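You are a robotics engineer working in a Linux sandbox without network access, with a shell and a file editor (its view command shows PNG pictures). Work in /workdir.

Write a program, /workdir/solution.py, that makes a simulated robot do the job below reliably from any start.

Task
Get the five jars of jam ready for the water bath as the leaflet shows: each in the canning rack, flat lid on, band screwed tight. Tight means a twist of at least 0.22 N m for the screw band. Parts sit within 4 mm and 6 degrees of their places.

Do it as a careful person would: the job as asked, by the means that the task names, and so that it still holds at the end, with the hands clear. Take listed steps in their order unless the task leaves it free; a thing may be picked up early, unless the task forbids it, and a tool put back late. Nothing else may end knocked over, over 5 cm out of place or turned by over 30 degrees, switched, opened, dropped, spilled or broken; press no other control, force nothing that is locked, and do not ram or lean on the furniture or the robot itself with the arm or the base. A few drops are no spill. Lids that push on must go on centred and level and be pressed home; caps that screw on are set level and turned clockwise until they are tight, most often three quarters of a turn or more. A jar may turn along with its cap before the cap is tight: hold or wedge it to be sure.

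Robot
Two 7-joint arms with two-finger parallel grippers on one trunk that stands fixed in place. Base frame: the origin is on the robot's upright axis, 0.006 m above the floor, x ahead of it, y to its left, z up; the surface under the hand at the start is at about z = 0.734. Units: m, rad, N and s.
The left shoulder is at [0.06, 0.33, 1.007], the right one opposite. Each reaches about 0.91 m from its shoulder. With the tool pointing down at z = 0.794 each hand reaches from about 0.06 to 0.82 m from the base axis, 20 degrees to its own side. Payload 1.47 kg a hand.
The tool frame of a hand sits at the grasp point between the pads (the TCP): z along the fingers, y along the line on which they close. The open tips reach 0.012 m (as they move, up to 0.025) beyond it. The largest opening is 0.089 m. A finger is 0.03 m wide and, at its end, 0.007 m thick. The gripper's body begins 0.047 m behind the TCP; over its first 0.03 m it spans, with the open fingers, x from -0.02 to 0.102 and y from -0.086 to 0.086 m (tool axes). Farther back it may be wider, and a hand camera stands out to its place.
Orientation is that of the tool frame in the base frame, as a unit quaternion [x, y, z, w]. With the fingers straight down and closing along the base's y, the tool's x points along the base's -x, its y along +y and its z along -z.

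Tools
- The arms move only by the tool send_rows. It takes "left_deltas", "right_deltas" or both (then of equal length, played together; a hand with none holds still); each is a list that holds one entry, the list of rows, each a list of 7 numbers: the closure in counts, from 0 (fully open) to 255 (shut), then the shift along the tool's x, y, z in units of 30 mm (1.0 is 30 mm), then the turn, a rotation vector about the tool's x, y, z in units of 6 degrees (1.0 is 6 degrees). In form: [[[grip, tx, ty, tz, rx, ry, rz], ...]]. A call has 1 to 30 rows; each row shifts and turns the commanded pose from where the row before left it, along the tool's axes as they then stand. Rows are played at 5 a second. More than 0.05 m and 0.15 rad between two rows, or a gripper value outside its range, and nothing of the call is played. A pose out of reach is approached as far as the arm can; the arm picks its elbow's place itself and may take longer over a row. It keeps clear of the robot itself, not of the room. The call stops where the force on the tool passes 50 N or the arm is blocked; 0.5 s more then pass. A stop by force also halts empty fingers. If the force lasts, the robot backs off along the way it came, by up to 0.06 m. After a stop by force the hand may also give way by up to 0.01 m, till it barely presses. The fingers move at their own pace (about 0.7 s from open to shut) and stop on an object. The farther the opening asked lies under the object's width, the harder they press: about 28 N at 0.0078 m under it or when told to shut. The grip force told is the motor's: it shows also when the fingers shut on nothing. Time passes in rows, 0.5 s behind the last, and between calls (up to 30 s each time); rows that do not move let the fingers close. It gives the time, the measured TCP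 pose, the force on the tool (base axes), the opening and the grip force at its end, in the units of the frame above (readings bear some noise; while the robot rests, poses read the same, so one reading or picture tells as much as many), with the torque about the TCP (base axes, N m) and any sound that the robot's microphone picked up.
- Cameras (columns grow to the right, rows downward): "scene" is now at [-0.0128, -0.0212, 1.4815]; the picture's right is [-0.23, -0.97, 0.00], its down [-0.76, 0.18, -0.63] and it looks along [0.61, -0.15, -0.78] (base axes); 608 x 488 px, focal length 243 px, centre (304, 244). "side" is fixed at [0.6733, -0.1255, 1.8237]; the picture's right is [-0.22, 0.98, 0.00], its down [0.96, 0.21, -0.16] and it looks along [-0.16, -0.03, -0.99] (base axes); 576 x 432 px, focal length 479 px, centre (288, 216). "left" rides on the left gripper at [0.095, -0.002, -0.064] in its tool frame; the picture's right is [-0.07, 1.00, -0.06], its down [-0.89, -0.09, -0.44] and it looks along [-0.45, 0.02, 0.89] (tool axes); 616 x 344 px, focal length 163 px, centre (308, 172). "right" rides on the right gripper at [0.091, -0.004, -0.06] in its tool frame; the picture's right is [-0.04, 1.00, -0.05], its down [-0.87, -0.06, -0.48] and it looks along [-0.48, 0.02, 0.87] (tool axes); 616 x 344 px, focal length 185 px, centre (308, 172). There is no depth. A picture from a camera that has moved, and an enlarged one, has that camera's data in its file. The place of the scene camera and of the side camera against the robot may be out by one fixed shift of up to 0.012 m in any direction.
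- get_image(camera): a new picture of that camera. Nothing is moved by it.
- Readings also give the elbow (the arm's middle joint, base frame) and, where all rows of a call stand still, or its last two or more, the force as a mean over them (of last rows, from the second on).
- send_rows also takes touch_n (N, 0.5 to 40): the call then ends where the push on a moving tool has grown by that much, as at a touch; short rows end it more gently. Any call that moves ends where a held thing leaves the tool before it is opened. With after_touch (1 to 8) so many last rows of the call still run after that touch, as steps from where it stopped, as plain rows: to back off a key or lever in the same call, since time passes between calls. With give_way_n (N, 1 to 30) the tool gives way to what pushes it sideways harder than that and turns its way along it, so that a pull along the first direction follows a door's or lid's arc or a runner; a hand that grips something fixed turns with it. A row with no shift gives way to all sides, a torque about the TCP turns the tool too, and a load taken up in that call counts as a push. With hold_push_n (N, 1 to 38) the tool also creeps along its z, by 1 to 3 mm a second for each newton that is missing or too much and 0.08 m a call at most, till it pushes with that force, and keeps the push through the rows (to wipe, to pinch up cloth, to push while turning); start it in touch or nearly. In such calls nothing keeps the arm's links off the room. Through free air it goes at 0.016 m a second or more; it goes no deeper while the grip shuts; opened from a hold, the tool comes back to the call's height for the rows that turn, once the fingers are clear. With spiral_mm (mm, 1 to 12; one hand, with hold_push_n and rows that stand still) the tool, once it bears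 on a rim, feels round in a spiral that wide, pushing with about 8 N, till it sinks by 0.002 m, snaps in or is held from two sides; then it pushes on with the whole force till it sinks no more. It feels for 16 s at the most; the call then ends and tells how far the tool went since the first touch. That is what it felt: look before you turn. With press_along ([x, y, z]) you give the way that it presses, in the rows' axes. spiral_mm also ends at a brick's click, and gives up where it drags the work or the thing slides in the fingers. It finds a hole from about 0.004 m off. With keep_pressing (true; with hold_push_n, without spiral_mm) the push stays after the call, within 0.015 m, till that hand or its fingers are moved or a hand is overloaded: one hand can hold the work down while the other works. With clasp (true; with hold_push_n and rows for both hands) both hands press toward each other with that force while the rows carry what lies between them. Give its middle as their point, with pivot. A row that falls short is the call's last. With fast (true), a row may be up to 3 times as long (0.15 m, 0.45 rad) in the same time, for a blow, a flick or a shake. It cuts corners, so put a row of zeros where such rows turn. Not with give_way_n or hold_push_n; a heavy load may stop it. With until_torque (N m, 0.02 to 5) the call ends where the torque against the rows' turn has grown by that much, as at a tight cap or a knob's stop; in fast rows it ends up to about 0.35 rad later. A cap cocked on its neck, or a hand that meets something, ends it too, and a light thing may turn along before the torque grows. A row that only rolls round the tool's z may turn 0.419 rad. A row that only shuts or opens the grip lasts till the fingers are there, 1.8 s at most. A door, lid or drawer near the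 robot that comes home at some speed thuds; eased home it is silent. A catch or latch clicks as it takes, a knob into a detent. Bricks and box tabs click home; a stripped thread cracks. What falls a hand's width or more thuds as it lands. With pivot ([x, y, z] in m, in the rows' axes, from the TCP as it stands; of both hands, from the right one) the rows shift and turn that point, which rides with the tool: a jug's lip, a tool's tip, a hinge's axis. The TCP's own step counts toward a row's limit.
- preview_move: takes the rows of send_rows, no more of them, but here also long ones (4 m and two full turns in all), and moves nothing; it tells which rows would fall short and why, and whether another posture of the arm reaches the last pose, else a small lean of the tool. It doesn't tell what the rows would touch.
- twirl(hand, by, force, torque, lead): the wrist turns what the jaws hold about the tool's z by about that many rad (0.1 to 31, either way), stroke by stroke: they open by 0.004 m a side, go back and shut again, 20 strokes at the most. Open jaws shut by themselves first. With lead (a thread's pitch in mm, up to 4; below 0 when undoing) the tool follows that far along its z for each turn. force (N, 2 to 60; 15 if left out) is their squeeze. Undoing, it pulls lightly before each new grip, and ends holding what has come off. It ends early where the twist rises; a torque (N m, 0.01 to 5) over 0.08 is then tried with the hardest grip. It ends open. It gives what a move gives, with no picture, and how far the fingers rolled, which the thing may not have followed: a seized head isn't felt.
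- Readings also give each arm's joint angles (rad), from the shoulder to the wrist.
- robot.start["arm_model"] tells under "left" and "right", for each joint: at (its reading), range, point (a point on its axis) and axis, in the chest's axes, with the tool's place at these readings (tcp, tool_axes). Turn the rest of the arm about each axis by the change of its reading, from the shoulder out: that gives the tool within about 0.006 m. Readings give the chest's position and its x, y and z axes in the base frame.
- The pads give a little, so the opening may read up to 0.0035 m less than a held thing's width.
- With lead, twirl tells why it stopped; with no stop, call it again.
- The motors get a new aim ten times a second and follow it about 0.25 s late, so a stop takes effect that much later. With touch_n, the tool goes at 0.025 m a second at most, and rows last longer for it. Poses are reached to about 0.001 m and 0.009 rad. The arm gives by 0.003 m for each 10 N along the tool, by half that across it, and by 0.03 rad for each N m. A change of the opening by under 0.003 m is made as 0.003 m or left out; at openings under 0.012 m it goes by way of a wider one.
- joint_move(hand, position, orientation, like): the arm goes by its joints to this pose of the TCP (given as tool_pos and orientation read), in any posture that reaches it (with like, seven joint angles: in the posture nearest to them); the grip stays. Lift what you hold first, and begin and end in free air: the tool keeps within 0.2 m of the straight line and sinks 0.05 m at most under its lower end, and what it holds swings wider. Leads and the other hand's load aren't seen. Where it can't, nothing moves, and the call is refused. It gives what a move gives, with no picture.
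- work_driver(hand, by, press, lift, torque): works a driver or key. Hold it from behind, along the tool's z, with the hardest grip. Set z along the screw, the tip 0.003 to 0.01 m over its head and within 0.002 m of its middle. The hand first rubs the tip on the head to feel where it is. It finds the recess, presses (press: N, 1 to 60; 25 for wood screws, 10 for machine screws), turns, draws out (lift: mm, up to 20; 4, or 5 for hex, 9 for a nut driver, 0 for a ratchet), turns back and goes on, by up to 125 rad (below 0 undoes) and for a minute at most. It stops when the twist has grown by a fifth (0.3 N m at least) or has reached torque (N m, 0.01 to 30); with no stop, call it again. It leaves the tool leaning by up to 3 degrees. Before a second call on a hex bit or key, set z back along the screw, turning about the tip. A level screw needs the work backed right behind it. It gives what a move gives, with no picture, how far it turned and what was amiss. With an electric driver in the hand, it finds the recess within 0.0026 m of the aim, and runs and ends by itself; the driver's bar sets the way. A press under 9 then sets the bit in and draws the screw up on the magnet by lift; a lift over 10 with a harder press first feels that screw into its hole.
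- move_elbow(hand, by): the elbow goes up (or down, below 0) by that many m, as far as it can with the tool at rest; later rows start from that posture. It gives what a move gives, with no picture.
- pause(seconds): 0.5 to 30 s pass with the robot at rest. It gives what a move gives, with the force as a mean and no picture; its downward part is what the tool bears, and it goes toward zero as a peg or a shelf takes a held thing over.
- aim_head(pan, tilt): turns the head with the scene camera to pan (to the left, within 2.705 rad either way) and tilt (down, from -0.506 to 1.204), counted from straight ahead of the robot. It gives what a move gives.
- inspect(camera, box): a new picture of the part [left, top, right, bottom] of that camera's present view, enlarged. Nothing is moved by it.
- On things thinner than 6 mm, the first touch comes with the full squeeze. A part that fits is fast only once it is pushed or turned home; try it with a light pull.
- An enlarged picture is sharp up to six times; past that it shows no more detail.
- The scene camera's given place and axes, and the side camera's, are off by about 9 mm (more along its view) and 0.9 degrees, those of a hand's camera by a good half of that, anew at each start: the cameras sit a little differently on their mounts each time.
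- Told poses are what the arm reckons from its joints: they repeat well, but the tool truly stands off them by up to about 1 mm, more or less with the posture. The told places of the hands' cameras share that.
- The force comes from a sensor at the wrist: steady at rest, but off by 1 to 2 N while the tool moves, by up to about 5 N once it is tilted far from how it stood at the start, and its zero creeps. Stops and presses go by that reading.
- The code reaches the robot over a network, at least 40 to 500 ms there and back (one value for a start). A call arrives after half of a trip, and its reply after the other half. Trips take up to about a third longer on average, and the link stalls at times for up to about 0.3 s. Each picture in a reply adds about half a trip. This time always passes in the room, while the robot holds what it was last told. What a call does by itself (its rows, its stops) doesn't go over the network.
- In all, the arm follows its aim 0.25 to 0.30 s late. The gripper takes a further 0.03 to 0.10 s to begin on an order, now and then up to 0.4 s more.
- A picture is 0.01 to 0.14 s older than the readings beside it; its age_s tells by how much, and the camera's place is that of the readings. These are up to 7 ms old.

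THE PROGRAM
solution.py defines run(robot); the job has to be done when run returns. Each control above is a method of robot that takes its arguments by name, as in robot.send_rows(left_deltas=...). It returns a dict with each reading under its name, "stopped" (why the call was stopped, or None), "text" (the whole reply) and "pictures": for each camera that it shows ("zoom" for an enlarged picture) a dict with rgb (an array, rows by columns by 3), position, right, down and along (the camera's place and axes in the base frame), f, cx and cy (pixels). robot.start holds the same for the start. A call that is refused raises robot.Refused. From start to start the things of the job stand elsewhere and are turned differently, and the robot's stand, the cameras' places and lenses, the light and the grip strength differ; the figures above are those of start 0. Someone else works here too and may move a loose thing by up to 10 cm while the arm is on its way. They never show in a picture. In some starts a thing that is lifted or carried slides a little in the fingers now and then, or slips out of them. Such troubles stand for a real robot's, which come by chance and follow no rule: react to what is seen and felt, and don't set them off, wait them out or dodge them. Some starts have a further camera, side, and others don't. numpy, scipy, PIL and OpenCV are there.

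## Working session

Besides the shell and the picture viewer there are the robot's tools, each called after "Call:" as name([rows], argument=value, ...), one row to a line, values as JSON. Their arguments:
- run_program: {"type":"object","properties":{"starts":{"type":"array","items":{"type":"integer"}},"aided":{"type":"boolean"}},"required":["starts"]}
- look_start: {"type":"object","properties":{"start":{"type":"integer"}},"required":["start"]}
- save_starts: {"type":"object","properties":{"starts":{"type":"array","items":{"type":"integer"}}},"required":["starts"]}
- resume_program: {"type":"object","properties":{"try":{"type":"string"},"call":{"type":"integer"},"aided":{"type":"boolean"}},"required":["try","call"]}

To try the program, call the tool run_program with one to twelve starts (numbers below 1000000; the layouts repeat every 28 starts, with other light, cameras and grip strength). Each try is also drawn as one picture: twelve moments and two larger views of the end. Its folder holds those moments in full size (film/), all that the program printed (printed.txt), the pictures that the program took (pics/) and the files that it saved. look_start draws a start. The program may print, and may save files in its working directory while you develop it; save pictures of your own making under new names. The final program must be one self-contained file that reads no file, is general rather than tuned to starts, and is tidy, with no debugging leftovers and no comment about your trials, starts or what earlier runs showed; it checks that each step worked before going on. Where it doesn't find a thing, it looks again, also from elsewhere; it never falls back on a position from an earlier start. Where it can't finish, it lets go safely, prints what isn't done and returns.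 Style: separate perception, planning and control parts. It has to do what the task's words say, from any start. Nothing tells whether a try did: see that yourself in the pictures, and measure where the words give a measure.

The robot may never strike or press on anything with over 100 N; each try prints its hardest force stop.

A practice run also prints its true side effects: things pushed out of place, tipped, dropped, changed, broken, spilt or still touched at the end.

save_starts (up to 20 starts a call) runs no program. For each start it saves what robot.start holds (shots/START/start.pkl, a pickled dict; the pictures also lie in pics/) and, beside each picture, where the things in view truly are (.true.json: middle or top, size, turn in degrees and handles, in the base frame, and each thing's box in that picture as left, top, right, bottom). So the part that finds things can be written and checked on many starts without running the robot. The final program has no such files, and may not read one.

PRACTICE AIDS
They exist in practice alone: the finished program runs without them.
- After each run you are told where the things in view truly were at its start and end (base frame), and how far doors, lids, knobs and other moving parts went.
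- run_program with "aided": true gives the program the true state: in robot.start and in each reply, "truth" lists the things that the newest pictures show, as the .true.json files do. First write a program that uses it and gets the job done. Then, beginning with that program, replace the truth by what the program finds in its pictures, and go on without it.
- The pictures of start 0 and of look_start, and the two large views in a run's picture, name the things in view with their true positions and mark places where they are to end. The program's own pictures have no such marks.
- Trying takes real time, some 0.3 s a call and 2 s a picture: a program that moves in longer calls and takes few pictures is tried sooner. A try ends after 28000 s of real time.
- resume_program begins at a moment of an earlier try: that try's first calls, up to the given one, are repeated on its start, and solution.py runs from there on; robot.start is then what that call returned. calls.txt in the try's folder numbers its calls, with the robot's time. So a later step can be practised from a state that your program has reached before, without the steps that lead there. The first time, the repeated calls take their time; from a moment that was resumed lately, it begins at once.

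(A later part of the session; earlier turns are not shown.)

```bash
cd /workdir && cat src/2_parts.py
```

```text
# =============================================================================
# Perception: jars, lids and bands, by fitting their outlines to edges
# =============================================================================

# Circles that show as edges: radius, depth under the top, and the span of the
# visible arc in half turns from the side that faces the camera.
CIRCLES = {
    "jar": [(0.0216, 0.0, 0.0, 0.35), (0.0237, 0.0, 0.0, 1.0), (0.0222, 0.0, 0.75, 1.0),
            (0.0216, 0.006, 0.45, 1.0), (0.025, 0.006, 0.0, 0.35), (0.0253, 0.0193, 0.0, 0.25),
            (0.0271, 0.0628, 0.0, 0.4)],
    "lid": [(0.0247, 0.0, 0.0, 1.0)],
    "band": [(0.0205, 0.0, 0.0, 1.0), (0.0265, 0.0, 0.0, 1.0), (0.0278, 0.0145, 0.0, 0.35)],
}
JAR_WALL = np.linspace(0.022, 0.058, 10)
LEAST_SCORE = 0.35
CERTAIN_SCORE = {"jar": 0.38, "lid": 0.65, "band": 0.4}
CLEAR_SCORE = {"jar": 0.55, "lid": 0.65, "band": 0.6}


def edge_field(rgb):
    """Edges as vectors of their doubled direction, up to 1 long for strong ones."""
    colour = cv2.GaussianBlur(log_colour(rgb), (0, 0), 0.7)
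    colour = 2.0 * colour - colour.mean(2, keepdims=True)
    gx, gy = cv2.Sobel(colour, -1, 1, 0, scale=0.3), cv2.Sobel(colour, -1, 0, 1, scale=0.3)
    xx, yy, xy = (gx * gx).sum(2), (gy * gy).sum(2), (gx * gy).sum(2)
    return np.dstack([xx - yy, 2 * xy]) / (xx + yy + 0.07)[..., None]


def doubled(normals):
    x, y = normals[..., 0], normals[..., 1]
    return np.stack([x * x - y * y, 2 * x * y], -1)


def outline(part, view):
    """Points on the part's visible edges, their pixels and the edges' normals there."""
    frame = Pose(part.top, tilt_to(part.axis))
    eye = frame.inverse().apply(view.pose.p)
    steps = np.linspace(-1, 1, 48, endpoint=False) + 1 / 48
    points, tangents = [], []
    for radius, depth, start, end in CIRCLES[part.kind]:
        angles = azimuth(eye) + np.pi * steps[(abs(steps) > start) & (abs(steps) < end)]
        points.append(radius * heading(angles) - depth * UP)
        tangents.append(heading(angles + np.pi / 2))
    if part.kind == "jar" and np.hypot(*eye[:2]) > 1.5 * part.radius:
        for way in (-1, 1):
            angle = azimuth(eye) + way * np.arccos(part.radius / np.hypot(*eye[:2]))
            points.append(RADIUS["jar"] * heading(angle) - JAR_WALL[:, None] * UP)
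            tangents.append(np.tile(UP, (len(JAR_WALL), 1)))
    points = frame.apply(part.scale * np.vstack(points))
    pixels = view.project(points)
    along = view.project(points + 1e-4 * np.vstack(tangents) @ frame.R.T) - pixels
    normals = along[:, ::-1] * [1, -1] / np.maximum(np.linalg.norm(along, axis=1, keepdims=True), 1e-9)
    return points, pixels, normals


class Patch:
    """The edges round a part, resampled as a camera aimed at it would see them."""

    def __init__(self, view, part, step, reach=0.008):
        self.step = max(step, view.pixel_size(part.middle))
        self.view = view.aimed(part.middle, np.hypot(part.radius, part.height / 2) * 1.15 + reach, self.step)
        self.edges = edge_field(self.view.rgb)

    def slide(self, part):
        """The part shifted across the view to where its outline fits best."""
        _, pixels, normals = outline(part, self.view)
        cells = np.round(pixels).astype(int)
        corner = cells.min(0)
        template = np.zeros((*(np.ptp(cells, axis=0)[::-1] + 1), 2), np.float32)
        if template.shape[0] > len(self.edges) or template.shape[1] > len(self.edges):
            return replace(part, score=0.0)
        template[tuple((cells - corner).T[::-1])] = doubled(normals) / len(cells)
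        soft = cv2.GaussianBlur(self.edges, (0, 0), 0.7)
        _, score, _, place = cv2.minMaxLoc(cv2.matchTemplate(soft, template, cv2.TM_CCORR))
        top = self.view.on_plane(self.view.project(part.top) + place - corner, part.top[2])
        return replace(part, top=top, score=score)

    def profiles(self, pixels, normals, offsets):
        across = sample(self.edges, pixels[:, None] + offsets[:, None] * normals[:, None])
        return np.einsum("ikc,ic->ik", across, doubled(normals))

    def score(self, part):
        _, pixels, normals = outline(part, self.view)
        return float(self.profiles(pixels, normals, np.zeros(1)).mean())

    def pulls(self, part, width):
        """Weighted linear equations that draw the outline to the nearest edges."""
        points, pixels, normals = outline(part, self.view)
        offsets = np.linspace(-2.5, 2.5, 21) * width
        window = np.exp(-0.5 * (offsets / width) ** 2)
        votes = np.maximum(self.profiles(pixels, normals, offsets), 0) ** 2 * window / window.sum()
        mass = votes.sum(1)
        planes = np.c_[normals, -((pixels - self.view.centre) * normals).sum(1) / self.view.f]
        planes = planes @ self.view.pose.R.T
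        sizes = (points - self.view.pose.p) @ self.view.pose.R[:, 2] / self.view.f
        rows = np.c_[planes, np.cross(points - part.top, planes), sizes * (votes @ offsets) / (mass + 1e-6)]
        weights = np.sqrt(mass / (mass + 0.08) * 30 / len(points)) / self.step
        return rows * weights[:, None]


def slide(patches, part):
    """The part shifted to where its outline fits best; it scores less where the views disagree."""
    fits = [patch.slide(part) for patch in patches]
    top = np.mean([fit.top for fit in fits], 0)
    return replace(part, top=top, score=np.mean([fit.score - 30 * level_distance(fit.top, top) for fit in fits]))


def refine(patches, part, guess, spread, widths):
    """Settle the part on the edges, held to the guess's height and axis by their spreads."""
    for width in np.repeat(widths, 4):
        height = np.r_[UP, 0, 0, 0, guess.top[2] - part.top[2]] / spread[0]
        tilt = np.c_[np.zeros((3, 3)), np.eye(3), np.cross(part.axis, guess.axis)] / spread[1]
        damping = np.c_[np.diag([100, 100, 100, 10, 10, 10]), np.zeros(6)]
        rows = np.vstack([*(patch.pulls(part, width) for patch in patches), height, tilt, damping])
        change = np.linalg.lstsq(rows[:, :6], rows[:, 6], rcond=None)[0]
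        part = replace(part, top=part.top + change[:3], axis=turn(change[3:]) @ part.axis)
    return replace(part, score=float(np.mean([patch.score(part) for patch in patches])))


def tilted(part, tilt, count, depth=0.0):
    """The part tilted to several sides, about a point at that depth under its top."""
    sides = heading(2 * np.pi * np.arange(count) / count) @ tilt_to(part.axis).T
    axes = [turn(side * tilt) @ part.axis for side in sides]
    return [replace(part, top=part.top + depth * (axis - part.axis), axis=axis) for axis in axes]


def best_of(parts, count):
    return sorted(parts, key=lambda part: -part.score)[:count]


def fit_part(views, guess, reach, spread=(0.005, 0.2)):
    """The best fit within reach of the guess, trying heights and tilts as their spreads allow."""
    close = views[0].camera != "scene"
    coarse = [Patch(view, guess, 0.0008, reach) for view in views]
    fine = [Patch(view, guess, 0.0004, reach + 0.005) for view in views]
    tries = [guess] + [part for tilt, count in ((0.11, 6), (0.22, 10), (0.33, 14)) if tilt < 2 * spread[1]
                       for part in tilted(guess, tilt, count)]
    lifts = (0.0, -0.005, 0.005) if close else (0.0,)
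    tries = [slide(coarse, replace(part, top=part.top + UP * lift)) for part in tries for lift in lifts]
    best, = best_of([refine(fine, part, guess, spread, [2.0, 1.2]) for part in tries[:1] + best_of(tries[1:], 5)], 1)
    for _ in range(4 if close else 0):
        ray = unit(best.top - views[0].pose.p)
        tries = [replace(best, top=best.top + ray * shift) for shift in (-0.006, -0.003, 0.0, 0.003, 0.006)]
        tries += tilted(best, 0.07, 4) + tilted(best, 0.04, 4, best.height)
        before, (best,) = best, best_of([refine(fine, part, guess, spread, [1.7, 1.1]) for part in tries], 1)
        if best.score < before.score + 0.01:
            break
    return best


def track_part(view, known, reach):
    """The fit next to where the part is known to be, unless one within reach is clearly better."""
    spread, fine = (0.004, 0.15), [Patch(view, known, 0.0004)]
    starts = (known, Patch(view, known, 0.0008, 0.004).slide(known))
    near, = best_of([refine(fine, start, known, spread, [2.0, 1.2]) for start in starts], 1)
    far = fit_part([view], known, reach, spread)
    return far if far.score > near.score + 0.1 else near


def search_part(views, guesses):
    """The first clear fit near one of the guesses, or else the best one."""
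    fits = []
    for guess in guesses:
        fits.append(fit_part(views, guess, 0.015))
        if fits[-1].score > CLEAR_SCORE[guess.kind]:
            break
    return best_of(fits, 1)[0]


def kind_by_colour(view, part):
    """What the colours of the top's middle and of its margin suggest, or None."""
    frame = Pose(part.top, tilt_to(part.axis))
    radii = np.array([0.005, 0.010, 0.015, 0.019, 0.023]) * part.scale
    points = frame.apply(radii[:, None, None] * heading(np.linspace(0, 2 * np.pi, 24, endpoint=False)))
    colours = sample(view.rgb, view.project(points)) + 4.0
    middle, margin = np.median(colours[:3], (0, 1)), np.median(colours[-1], 0)
    if (colours[:4, :, 0] > 1.9 * colours[:4, :, 1]).mean() > 0.2:
        return "jar"
    if np.abs(np.log(middle / margin)).max() < 0.25 and margin[2] > 0.85 * margin[1] > 0.65 * margin[0]:
        return "lid"
    if margin[2] < 0.7 * margin[1] or margin[0] > 215:
        return "band"
    return None


def is_seen(view, part):
    """Whether a fit is to be believed where such a part is expected. A bare jar has a lid's outline."""
    return (part.score > LEAST_SCORE and part.tilt < 0.6 and view.shows(outline(part, view)[1]).mean() > 0.7
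            and not (part.kind == "lid" and kind_by_colour(view, part) == "jar"))


def is_certain(view, part):
    return is_seen(view, part) and part.score > CERTAIN_SCORE[part.kind] and kind_by_colour(view, part) == part.kind


def round_places(view, centre, half, z, radius):
    """Places in the plane at height z that have a round edge of about that radius."""
    grid = Grid(centre, half, 0.0013)
    edges = edge_field(grid.picture(view, z))
    steps = np.arange(-26, 27) * grid.step
    offsets = np.dstack(np.meshgrid(steps, steps))
    distance = np.linalg.norm(offsets, axis=2, keepdims=True) + 1e-9
    ring = np.exp(-0.5 * ((distance - radius) / 0.003) ** 2)
    kernel = (doubled(offsets / distance) * ring / ring.sum()).astype(np.float32)
    roundness = sum(cv2.filter2D(edges[..., c], -1, kernel[..., c]) for c in (0, 1))
    return [grid.place(cell, z) for cell in peaks(roundness, 0.025 / grid.step, 40, 0.08)]


def find_parts(view, like, half, allowed):
    """All parts like the given one within half a square's side of it, best first."""
    found = []
    for place in round_places(view, like.top, half, like.top[2], 0.023 * like.scale):
        guess = replace(like, top=place, axis=UP)
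        fresh = all(level_distance(place, part.top) > 0.03 for part in found)
        if fresh and allowed(place) and kind_by_colour(view, guess) in (like.kind, None):
            part = fit_part([view], guess, 0.008)
            if is_certain(view, part) and all(level_distance(part.top, other.top) > 0.03 for other in found):
                found.append(part)
    return best_of(found, len(found))


# =============================================================================
# Perception: what else stands on the table
# =============================================================================

def find_leaflet(view, rack):
    """The leaflet's frame, at the middle of its white lower edge behind the rack, or None."""
    white = log_colour(view.rgb).min(2)
    origin = np.r_[rack.centre[:2], rack.table]
    distances, contrast, leaflet = np.arange(0.10, 0.35, 0.002), 0.1, None
    for angle in np.radians(np.arange(-40, 41)):
        lines = (origin + distances[:, None, None] * heading(angle)
                 + np.linspace(-0.15, 0.15, 31)[:, None] * heading(angle + np.pi / 2))
        shades = sample(white, view.project(lines))
        steps = np.percentile(shades[5:] - shades[:-5], 30, axis=1)
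        if steps.max() > contrast:
            contrast = steps.max()
            leaflet = Pose(lines[steps.argmax() + 2, 15], about(UP, angle) @ about(Y, LEAFLET_LEAN))
    if leaflet is None:
        return None
    across, width = np.linspace(-0.42, 0.42, 169), round(LEAFLET_SIZE[0] / 0.005)
    sheet = np.dstack(np.broadcast_arrays(0.0, across, np.linspace(0.005, 0.12, 24)[:, None]))
    steps = np.median(np.gradient(sample(white, view.project(leaflet.apply(sheet))), axis=1), axis=0)
    right = ndimage.uniform_filter1d(steps[:-width] - steps[width:], 3).argmax()
    return leaflet.shifted(leaflet.R[:, 1] * across[right + width // 2])


class Ground:
    """The height of the table top and of the wooden boards on it."""

    def __init__(self, view, rack):
        self.grid = Grid(rack.centre, np.array([0.45, 0.75]), 0.002)
        colour = log_colour(self.grid.picture(view, rack.table + BOARD_THICKNESS))
        warmth = cv2.medianBlur(colour[..., 0] - colour[..., 2], 3)
        near = np.abs(self.grid.points()[..., :2] - rack.centre[:2]) < [0.15, 0.5]
        wood = (warmth > np.mean(np.percentile(warmth[near.all(2)], [25, 75]))).astype(np.uint8)
        wood = cv2.morphologyEx(wood, cv2.MORPH_OPEN, disc(7))
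        wood = cv2.dilate(ndimage.binary_fill_holes(wood).astype(np.uint8), disc(2))
        self.heights = rack.table + BOARD_THICKNESS * wood

    def height(self, points):
        return self.heights[self.grid.cells(points)]
```

```bash
cd /workdir && cat src/3_model.py src/4_control.py
```

```text
# =============================================================================
# Planning: what the arms reach and what is in their way
# =============================================================================

class Kinematics:
    """One arm's geometry. Joint angles come as rows of seven, one row for each pose."""

    def __init__(self, model, chest):
        self.zero = np.array(model["at"])
        self.low, self.high = np.array(model["range"]).T
        self.points = chest.apply(model["point"])
        self.axes = np.array([chest.R @ unit(axis) for axis in model["axis"]])
        self.tool = chest @ Pose(np.array(model["tcp"]), turn(rotvec(np.array(model["tool_axes"]).T)))
        self.shoulder = self.points[0]
        self.roll_sign = np.sign(self.axes[6] @ self.tool.R[:, 2])
        self.length = np.linalg.norm(np.diff(self.points[[0, 3, 4]], axis=0), axis=1).sum()

    def forward(self, angles):
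        """The tool's poses, and a point on and the direction of each joint's axis."""
        link, points, axes = Pose(np.zeros((len(angles), 3)), np.eye(3)), [], []
        for point, axis, change in zip(self.points, self.axes, (angles - self.zero).T):
            points.append(link.apply(point))
            axes.append(link.R @ axis)
            R = about(axis, change)
            link = link @ Pose(point - R @ point, R)
        return link @ self.tool, np.stack(points, 1), np.stack(axes, 1)

    def elbow_up(self, goals, wrist=0.0):
        """Rough postures for the goals, with the forearm rolled by the given angle."""
        angles = np.tile([0.0, 0.25, 0.0, 1.7, wrist, 1.2, 0.0], (len(goals), 1))
        angles[:, 0] = self.axes[0, 2] * azimuth((goals.p - 0.25 * goals.R[:, :, 2] - self.shoulder).T)
        return angles

    def solve(self, goals, near=None):
        """Postures for the goals, and their costs: infinite where out of reach."""
        angles = self.elbow_up(goals) if near is None else near
        for _ in range(14):
            tool, points, axes = self.forward(angles)
            rest = tool.R.swapaxes(1, 2) @ goals.R
            roll = np.arctan2(rest[:, 1, 0] - rest[:, 0, 1], rest[:, 0, 0] + rest[:, 1, 1])
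            miss = np.c_[goals.p - tool.p, 0.2 * rotvec(goals.R @ (tool.R @ about(UP, roll)).swapaxes(1, 2))]
            rates = np.concatenate([np.cross(axes, tool.p[:, None] - points), 0.2 * axes], 2)
            change = rates @ np.linalg.solve(rates.swapaxes(1, 2) @ rates + 1e-4 * np.eye(6), miss[..., None])
            angles = angles + change[..., 0] / np.maximum(1.0, np.abs(change).max(1) / 0.4)
            angles[:, 6] = wrap(angles[:, 6] + self.roll_sign * roll)
        span = np.linalg.norm(points[:, 4] - self.shoulder, axis=1)
        leeway = np.minimum(angles - self.low, self.high - angles)
        cost = (penalty(self.length - span, 0.015, 0.06) + penalty(span, 0.17, 0.28)
                + penalty(leeway[:, :6].min(1), 0.1, 0.4) + penalty(leeway[:, 6], 0.3, 0.8)
                + penalty(np.hypot(*points[:, 3, :2].T) - TRUNK_RADIUS, 0.0, 0.04))
        return angles, np.where(np.linalg.norm(miss, axis=1) < 0.001, cost, np.inf)


def penalty(margin, least, enough):
    """0 for an ample margin, rising to 1 at the least one, infinite below it."""
    return np.where(margin < least, np.inf, np.clip((enough - margin) / (enough - least), 0, 1) ** 2)


def tip_length(opening):
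    """How far the fingertips reach beyond the tool point."""
    return np.interp(opening, [0.0, 0.042, 0.054, 0.072, 0.089], [0.025, 0.0233, 0.0215, 0.018, 0.012])


def box_distance(points, low, high):
    outside = np.maximum(low - points, points - high)
    return np.linalg.norm(np.maximum(outside, 0), axis=-1) + np.minimum(outside.max(-1), 0)


class Shape:
    """A hand as boxes in its tool frame, with the fingers anywhere between two openings."""

    def __init__(self, camera, narrow, wide):
        tip, inner, outer = tip_length(narrow), narrow / 2, wide / 2
        finger = np.array([[[-PAD_HALF_WIDTH, inner, tip - 0.04], [PAD_HALF_WIDTH, outer + 0.0075, tip]],
                           [[-0.009, inner, tip - 0.045], [0.009, outer + 0.0135, tip - 0.009]],
                           [[-0.018, inner, tip - 0.062], [0.018, outer + 0.026, tip - 0.04]],
                           [[-0.012, inner, tip - 0.095], [0.012, outer + 0.046, tip - 0.06]]])
        body = np.array([[[-0.028, -0.053, -0.09], [0.028, 0.053, -0.047]],
                         [[-0.038, -0.053, -0.16], [0.038, 0.053, -0.09]],
                         [[-0.057, -0.028, -0.122], [-0.028, 0.028, -0.083]],
                         [[-0.043, -0.058, -0.3], [0.043, 0.058, -0.16]],
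                         [[0.03, -0.008, -0.135], [camera[0], 0.008, camera[2] - 0.02]],
                         camera + np.array([[-0.015, -0.015, -0.04], [0.025, 0.015, 0.002]])])
        body += np.array([-0.004, 0.004])[:, None]
        self.boxes = np.vstack([finger, np.sort(finger * [1, -1, 1], axis=1), body])
        spacings = [0.007, 0.007, 0.02, 0.02] * 2 + [0.025] * len(body)
        self.points = np.vstack([self.skin(*box, spacing) for box, spacing in zip(self.boxes, spacings)])

    @staticmethod
    def skin(low, high, spacing):
        sides = [np.linspace(a, b, int(np.ceil((b - a) / spacing)) + 1) for a, b in zip(low, high)]
        points = np.stack(np.meshgrid(*sides), -1).reshape(-1, 3)
        return points[((points == low) | (points == high)).sum(1) >= 2]

    def distance(self, points):
        return min(box_distance(points, *box).min() for box in self.boxes)


class Obstacles:
    """The things on the table as upright cylinders, with the leaflet and the ground."""

    def __init__(self, rack, parts, leaflet, ground):
        self.rack, self.leaflet, self.ground = rack, leaflet, ground
        tops = [(rack.centre, PLATE_RADIUS), (rack.centre + UP * KNOB_HEIGHT * rack.scale, KNOB_RADIUS)]
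        tops += [(rack.seat(ring) + UP * RING_HEIGHT * rack.scale, RING_RADIUS) for ring in range(COUNT)]
        for part in parts:
            steps = JAR_PROFILE if part.kind == "jar" else [(RADIUS[part.kind], 0.0)]
            highest = part.top + UP * part.radius * np.sin(part.tilt)
            tops += [(highest - part.axis * depth * rack.scale, radius) for radius, depth in steps]
        self.cylinders = [(top, radius * rack.scale) for top, radius in tops]

    def to_leaflet(self, points):
        if self.leaflet is None:
            return np.full(np.shape(points)[:-1], np.inf)
        width, length = LEAFLET_SIZE
        return box_distance(self.leaflet.inverse().apply(points), [0.0, -width / 2, -0.1], [0.3, width / 2, length])

    def clearance(self, points):
        """For each row of points, the least distance from anything but the ground."""
        least = np.minimum(self.to_leaflet(points).min(1) - 0.01, 0.03)
        for top, radius in self.cylinders:
            rows, columns = np.nonzero(points[..., 2] < top[2] + 0.03)
            offsets = points[rows, columns] - top
            np.minimum.at(least, rows, np.maximum(np.hypot(offsets[:, 0], offsets[:, 1]) - radius, offsets[:, 2]))
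        return least

    def cost(self, poses, shape):
        """How tight the poses are for the hand; far to the sides there may be walls."""
        points = poses.apply(shape.points)
        aside = np.maximum(np.abs(points[..., 1] - self.rack.centre[1]).max(1) - 0.5, 0)
        over_ground = (points[..., 2] - self.ground.height(points)).min(1)
        return 2 * penalty(self.clearance(points), 0.0005, 0.012) + 3 * penalty(over_ground, -0.0015, 0.002) + 15 * aside


# =============================================================================
# Planning: holds, strokes and paths
# =============================================================================

YAWS = np.radians(np.arange(0, 360, 10))
LEANS = np.radians([0, 8, 16, 24, 32, -8, -16])
# For what lies far out or flat on the ground, the pads take hold with their lowest corners.
CORNER_LEANS = np.radians([20, 36, 46, 56])
# How far the fingertips go under a part's top, the preferred depth first.
DEPTHS = {"jar": (0.031,), "lid": (0.0045, 0.0028), "band": (0.012, 0.009, 0.006)}
LEAST_DEPTH = {"jar": 0.0235, "lid": 0.0025, "band": 0.004}
# How much wider than a part the jaws open, on the table and in the rack.
WIDE, SNUG = 0.018, 0.009


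def pointing(lean):
    """The tool's axes, fingers down and camera ahead, with the wrist leaning back."""
    return about(Y, -lean) @ np.diag([1.0, -1.0, -1.0])


def hold_at(part, lean, depth, edge=0.0):
    """The tool in the part's frame when that point of the fingertips' edge is so far under the top."""
    R = pointing(lean)
    return Pose(-UP * depth - R @ [edge, 0.0, tip_length(2 * part.radius)], R)


def holds_of(part):
    """The ways to hold a part, with what each costs."""
    for lean in LEANS:
        for depth in DEPTHS[part.kind]:
            if part.kind != "lid":
                depth -= PAD_HALF_WIDTH * abs(np.sin(lean)) / part.scale
            if depth >= LEAST_DEPTH[part.kind]:
                yield hold_at(part, lean, depth * part.scale), abs(lean) + 200 * (DEPTHS[part.kind][0] - depth)
    for lean, depth in product(CORNER_LEANS, DEPTHS[part.kind][:2]):
        yield hold_at(part, lean, depth * part.scale, -PAD_HALF_WIDTH), 5 + lean + 200 * (DEPTHS[part.kind][0] - depth)


def around(part, hold, yaws=YAWS):
    """The tool's poses for a hold, all round the part's axis."""
    return Pose(part.top, tilt_to(part.axis) @ about(UP, yaws)) @ hold


def aligned(pose, held, place):
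    """The tool pose nearest to this one that has the held part upright at its place."""
    R = tilt_to(pose.R @ held.axis).T @ pose.R
    return Pose(place.top - R @ held.top, R)


def between(start, goal, step):
    """Evenly spaced poses up to the goal."""
    rest = rotvec(start.R.T @ goal.R)
    count = max(np.linalg.norm(goal.p - start.p) / step, np.linalg.norm(rest) / TURN_STEP, 1)
    shares = np.linspace(0, 1, int(np.ceil(count)) + 1)[1:]
    return Pose(start.p + np.outer(shares, goal.p - start.p), start.R @ about(rest, shares))


@dataclass
class Twist:
    """Where the turning hand holds a band while the other one presses on the lid."""
    hand: str
    grip: Pose
    ready: Pose
    approach: Pose
    press: Pose
    posture: np.ndarray

    def shifted(self, shift):
        poses = (self.grip, self.ready, self.approach, self.press)
        return Twist(self.hand, *(pose.shifted(shift) for pose in poses), self.posture)


class Planner:
    def __init__(self, kinematics, cameras):
        self.kinematics, self.cameras = kinematics, cameras

    def shape(self, hand, part, spare):
        return Shape(self.cameras[hand], 2 * part.radius, 2 * part.radius + spare)

    def rate(self, hand, poses, shape, obstacles):
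        """The cost of working at each pose, coming from above, and the wrist's roll there."""
        height = obstacles.rack.table + CARRY_HEIGHT
        angles, cost = self.kinematics[hand].solve(poses.shifted(np.outer(height - poses.p[:, 2], UP)))
        fit = np.isfinite(cost)
        if fit.any():
            cost[fit] += obstacles.cost(poses[fit], shape)
        return cost, angles[:, 6]

    def hold_costs(self, hand, part, spare, obstacles):
        """For each way to hold the part, the cost of the best pose that holds it so."""
        if level_distance(part.top, self.kinematics[hand].shoulder) > 0.92:
            return np.array([np.inf for _ in holds_of(part)])
        shape = self.shape(hand, part, spare)
        poses = Pose.join([around(part, hold, YAWS[::2]) for hold, _ in holds_of(part)])
        return self.rate(hand, poses, shape, obstacles)[0].reshape(-1, len(YAWS[::2])).min(1)

    def transfer(self, parts, places, obstacles_without, busy):
        """Which hand takes which part to which place next, so that all can be served."""
        own = np.array([cost for _, cost in holds_of(parts[0])])
        picks, puts = (np.array([[self.hold_costs(hand, part, spare, obstacles_without(part)) for hand in HANDS]
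                                 for part in group]) for group, spare in ((parts, WIDE), (places, SNUG)))
        costs = (picks[:, None] + puts[None] + own).min(3) + [[[3 * part.failures]] for part in parts]
        pairs = list(zip(*linear_sum_assignment(np.minimum(costs.min(2), 50.0))))
        change = [0.0 if hand == busy else 0.2 for hand in HANDS]
        cost, i, j, h = min((costs[i, j, h] + change[h], i, j, h) for i, j in pairs for h in (0, 1))
        if not np.isfinite(cost):
            raise Mishap(f"no hand can bring a {parts[0].kind} to the rack")
        return HANDS[h], i, j, puts[j, h] + own

    def best_pose(self, hand, part, holds, spare, obstacles, roll):
        """The cheapest pose for any of the holds (with their costs), near the wrist's present roll."""
        poses = Pose.join([around(part, hold) for hold, _ in holds])
        cost, rolls = self.rate(hand, poses, self.shape(hand, part, spare), obstacles)
        cost += np.repeat([extra for _, extra in holds], len(YAWS)) + 0.06 * np.abs(rolls - roll)
        if not np.isfinite(cost.min()):
            raise Mishap(f"the {hand} hand has no room at the {part.kind}")
        return poses[cost.argmin()]

    def stroke(self, hand, band, holds, obstacles):
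        """The start and the angle of the longest clockwise turn, for the first hold that turns well."""
        strokes = []
        for rank, hold in enumerate(holds):
            poses = around(band, hold, -YAWS)
            cost, rolls = self.rate(hand, poses, self.shape(hand, band, SNUG), obstacles)
            free = np.isfinite(cost + np.roll(cost, -1)) & (np.abs(np.roll(rolls, -1) - rolls) < 1.0)
            angles = YAWS[[np.roll(free, -start).argmin() for start in range(len(YAWS))]]
            strokes.append((min(angles.max(), 3.5) - 0.2 * rank, poses[angles.argmax()], angles.max()))
        _, start, angle = max(strokes, key=lambda stroke: stroke[0])
        if angle < 0.15:
            raise Mishap(f"the {hand} hand has no room to turn the band")
        return start, angle

    def twists(self, band, obstacles):
        """The ways to tighten a band with two hands, the best first."""
        options = []
        for hand, lean, slope, skew in product(HANDS, *np.radians([[16, 23, 30], [24, 30, 36], [0, -10, 10]])):
            other = OTHER[hand]
            turner, presser = self.shape(hand, band, SNUG), Shape(self.cameras[other], PRESS_OPENING, PRESS_OPENING)
            hold = hold_at(band, -lean, DEPTHS["band"][0] * band.scale).swung(UP, skew)
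            R = pointing(np.pi / 2 - slope)
            touch = Pose(-UP * LID_RECESS * band.scale - R @ [-PAD_HALF_WIDTH, 0, tip_length(PRESS_OPENING)], R)
            gap = min(turner.distance((hold.swung(UP, swing).inverse() @ touch).apply(presser.points))
                      for swing in (-TWIST_STROKE / 2, TWIST_STROKE / 2))
            if gap < 0:
                continue
            grips = around(band, hold, YAWS + TWIST_STROKE / 2)
            ways_in = [around(band, touch.shifted(-back * X + up * UP))
                       for back, up in ((0.10, 0.08), (0.04, 0.02), (0.0, 0.0))]
            cost = (obstacles.cost(ways_in[-1], presser) + penalty(gap, 0.0, 0.006)
                    + penalty(-SIDE[other] * np.sin(YAWS), 0.3, 0.9) + lean + 3 * slope + 2 * abs(skew))
            for poses in (grips, grips.swung(band.top, -TWIST_STROKE)):
                cost += self.kinematics[hand].solve(poses.shifted(HOVER * UP))[1] + obstacles.cost(poses, turner)
            for poses in ways_in[::-2]:
                angles, strain = self.kinematics[other].solve(poses, self.kinematics[other].elbow_up(poses, 0.9))
                cost += strain + penalty(angles[:, 5], 0.4, 0.9)
            options += [(cost[k], Twist(hand, grips[k], *(poses[k] for poses in ways_in), angles[k]))
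                        for k in np.flatnonzero(np.isfinite(cost))]
        return [twist for _, twist in sorted(options, key=lambda option: option[0])]

    def detour(self, hand, start, goal, obstacles):
        """The postures, if any, that an arm must pass between two postures in free air to keep clear of things."""
        kinematics, skin = self.kinematics[hand], Shape(self.cameras[hand], 0.05, 0.08).points

        def is_clear(postures, margin):
            poses = kinematics.forward(np.vstack([np.linspace(a, b, 15) for a, b in zip(postures, postures[1:])]))[0]
            room = obstacles.to_leaflet(poses.apply(skin)).min(1) if obstacles else np.ones(2)
            heights = poses.p[:, 2]
            return heights.min() > heights[[0, -1]].min() - 0.008 and room.min() > min(*room[[0, -1]], margin) - 0.003

        for margin in (0.03, 0.015):
            if is_clear([start, goal], margin):
                return []
            for back, up, shares in product(np.arange(5) * 0.04, (0.02, 0.05, 0.09), ([0.5], [0.1], [0.9], [0.1, 0.9])):
                near = start + np.outer(shares, goal - start)
                detour, cost = kinematics.solve(kinematics.forward(near)[0].shifted(up * UP - back * X), near)
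                if np.isfinite(cost).all() and is_clear([start, *detour, goal], margin):
                    return detour
        raise NoWay(f"there is no clear way for the {hand} hand")

    def lookouts(self, hand, point, obstacles, attitudes):
        """Poses in reach from which the hand's camera sees the point, turned and tilted as asked."""
        kinematics, shape = self.kinematics[hand], Shape(self.cameras[hand], 0.05, 0.089)
        outward = about(UP, azimuth(point - kinematics.shoulder))
        for yaw, back, aside in attitudes:
            R = outward @ turn([aside, -back, 0.0]) @ about(UP, yaw) @ pointing(0.0)
            place = point - 0.12 * R[:, 2] - 0.03 * R[:, 0]
            place[2] = obstacles.rack.table + CARRY_HEIGHT
            poses = Pose(place - np.outer(np.arange(0, 0.16, 0.01), outward[:, 0]), R)
            good = (kinematics.solve(poses)[1] < 1.5) & (obstacles.clearance(poses.apply(shape.points)) > 0.025)
            if good.any():
                yield poses[good.argmax()]

    def side_lookouts(self, hand, pose, obstacles):
        """The pose rolled so that the hand's camera looks from another side, if there is room for that."""
        (angles,), _ = self.kinematics[hand].solve(pose[None])
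        for change in np.array([-0.9, 0.9, -0.5, 0.5]) * np.copysign(1.0, angles[6]):
            rolled = Pose(pose.p, pose.R @ about(UP, change * self.kinematics[hand].roll_sign))
            room = obstacles.clearance(rolled[None].apply(Shape(self.cameras[hand], 0.05, 0.089).points))
            if abs(angles[6] + change) < 2.7 and room[0] > 0.02:
                return [rolled]
        return []

    def park(self, hand):
        """High and to its own side, out of the head camera's way."""
        return Pose(np.array([0.33, 0.38 * SIDE[hand], 1.12]), about(UP, -0.5 * SIDE[hand]) @ pointing(0.0))


# =============================================================================
# Control
# =============================================================================

GRIP_OPENINGS = [0.0, 0.0104, 0.0187, 0.0367, 0.054, 0.072, 0.0889]
SHUT = 255
GRIP_COUNTS = [SHUT, 225, 200, 150, 100, 50, 0]
ROW_SHIFT, ROW_TURN = 0.03, np.radians(6)
ARM_GIVE, WRIST_GIVE = 0.0003, 0.05


class Arm:
    """One arm with its hand: its latest readings and the moves made of rows."""

    def __init__(self, robot, hand, kinematics, readings):
        self.robot, self.hand, self.kinematics, self.readings = robot, hand, kinematics, readings
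        self.closure = 0

    def read(self, name):
        return np.array(self.readings[f"{self.hand}_{name}"], float)

    @property
    def pose(self):
        return Pose(self.read("tool_pos"), Rotation.from_quat(self.read("orientation")).as_matrix())

    @property
    def posture(self):
        return self.read("joint angles")

    @property
    def roll(self):
        return self.posture[6]

    @property
    def holding(self):
        return self.closure == SHUT and self.read("opening") > 0.002

    def take_in(self, reply):
        """Note a move's readings; True if it ended at a touch, or as open fingers came away from something."""
        self.readings.update(reply)
        reason = reply["stopped"]
        if reason and "asked" not in reason and (self.closure == SHUT or "left the tool" not in reason):
            raise Mishap(reason)
        if "out of reach" in reply["text"]:
            raise Mishap(f"the {self.hand} hand fell short")
        return bool(reason)

    def go(self, posture, pose=None, splits=2):
        """Go by the joints to a posture, or to the pose next to it; by halves if the whole way is refused."""
        pose = self.kinematics.forward(posture[None])[0][0] if pose is None else pose
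        try:
            self.take_in(self.robot.joint_move(hand=self.hand, position=pose.p.tolist(), like=posture.tolist(),
                                               orientation=Rotation.from_matrix(np.array(pose.R)).as_quat().tolist()))
        except self.robot.Refused as refusal:
            if not splits:
                raise NoWay(f"the {self.hand} hand can't go on: {refusal}") from refusal
            self.go((self.posture + posture) / 2, None, splits - 1)
            self.go(posture, pose, splits - 1)

    def play(self, motions, **options):
        rows = [[self.closure, *map(float, motion)] for motion in motions]
        calls = [{f"{self.hand}_deltas": [rows[first:first + 30]]} for first in range(0, len(rows), 30)]
        return any(self.take_in(self.robot.send_rows(**call, **options)) for call in calls)

    def follow(self, poses, rest=1, **options):
        steps = Pose.join([self.pose, poses[:-1]]).inverse() @ poses
        motions = np.c_[steps.p / ROW_SHIFT, rotvec(steps.R) / ROW_TURN]
        return self.play(np.vstack([motions, np.zeros((rest, 6))]), **options)

    def move(self, goal, step=0.02):
        for _ in range(3):
            if not self.follow(between(self.pose, goal, step)):
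                break

    def feel(self, goal, step=0.005, force=3.0):
        """Go toward the goal until something is touched twice at one place; True if so."""
        touched = np.full(3, np.inf)
        for _ in range(8):
            if not self.follow(between(self.pose, goal, step), rest=0, touch_n=force):
                return False
            if np.linalg.norm(self.pose.p - touched) < 0.002 or np.linalg.norm(self.pose.p - goal.p) < 0.004:
                break
            touched, step = self.pose.p, min(step, 0.002)
        return True

    def approach(self, goal):
        if self.feel(goal, force=4.0):
            raise Mishap(f"the {self.hand} hand met something on its way")

    def settle(self, goal):
        """Take out what a longer move has left of the way to the goal."""
        for _ in range(2):
            rest = self.pose.inverse() @ goal
            if np.linalg.norm(rest.p) > 0.0005 or np.linalg.norm(rotvec(rest.R)) > 0.012:
                self.move(goal)

    def rise(self, height):
        if self.pose.p[2] < height - 0.005:
            self.move(self.pose.shifted(UP * (height - self.pose.p[2])), 0.015)

    def grip(self, opening):
        closure = int(round(np.interp(opening, GRIP_OPENINGS, GRIP_COUNTS)))
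        if closure != self.closure:
            self.closure = closure
            self.play(np.zeros((1, 6)))

    def swing(self, centre, angle, step=TURN_STEP, **options):
        """Turn about the vertical through the centre, clockwise if the angle is above 0."""
        angles = np.linspace(0, -angle, int(np.ceil(abs(angle) / step)) + 1)[1:]
        return self.follow(self.pose.swung(centre, angles), **options)

    def load(self, point):
        """The force on the hand, and its moment about the point."""
        force = self.read("contact_force")
        return np.array([force, self.read("torque") + np.cross(self.pose.p - point, force)])

    def bear_down(self, point, force, unloaded):
        """Build up a straight push on the point with the edges of both fingertips, and keep it."""
        attitude, along = self.pose.R, heading(azimuth(self.pose.R[:, 2]))
        for share in (0.2, 0.4, 0.6, 0.8, 0.95, 1.0, 1.0):
            push, moment = self.load(point) - unloaded
            attitude = turn(along * (moment @ along) * WRIST_GIVE) @ attitude
            goal = Pose(self.pose.p + push * [1, 1, 0] * ARM_GIVE, attitude)
            self.follow(goal[None], rest=3, keep_pressing=True, **self.pressing(share * force, -attitude[:, 0]))

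    def pressing(self, force, way=-UP):
        """The options of a call that keeps pushing that way."""
        return {"hold_push_n": force, "press_along": (self.pose.R.T @ way).tolist()}


class Cameras:
    """Takes pictures and corrects them for the cameras' mounting errors."""

    def __init__(self, robot, arms):
        self.robot, self.arms = robot, arms
        views = {name: View.of(name, robot.start["pictures"][name]) for name in ("scene", *HANDS)}
        self.lenses = {**views, **{hand: replace(views[hand], pose=arms[hand].pose.inverse() @ views[hand].pose)
                                   for hand in HANDS}}
        self.errors = {}

    def view(self, camera, picture):
        return View.of(camera, picture).corrected(self.errors.get(camera, np.zeros(6)))

    def whole(self, camera):
        return self.view(camera, self.robot.get_image(camera=camera)["pictures"][camera])

    def zoom(self, camera, centres, radius):
        """An enlarged view that takes in level discs round the centres."""
        lens = self.lenses[camera]
        if camera in HANDS:
            lens = replace(lens, pose=self.arms[camera].pose @ lens.pose)
        rims = np.reshape(centres, (-1, 1, 3)) + radius * heading(YAWS)
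        pixels = np.clip(lens.project(rims.reshape(-1, 3)), 0, lens.size)
        if np.ptp(pixels, axis=0).min() < 8:
            return self.whole(camera)
        box = [int(value) for value in (*pixels.min(0), *pixels.max(0))]
        return self.view(camera, self.robot.inspect(camera=camera, box=box)["pictures"]["zoom"])

    def aim_head(self, point):
        way = point - self.lenses["scene"].pose.p
        self.robot.aim_head(pan=float(azimuth(way)), tilt=float(min(-np.arcsin(unit(way)[2]), 1.2)))
        self.lenses["scene"] = self.whole("scene")
```

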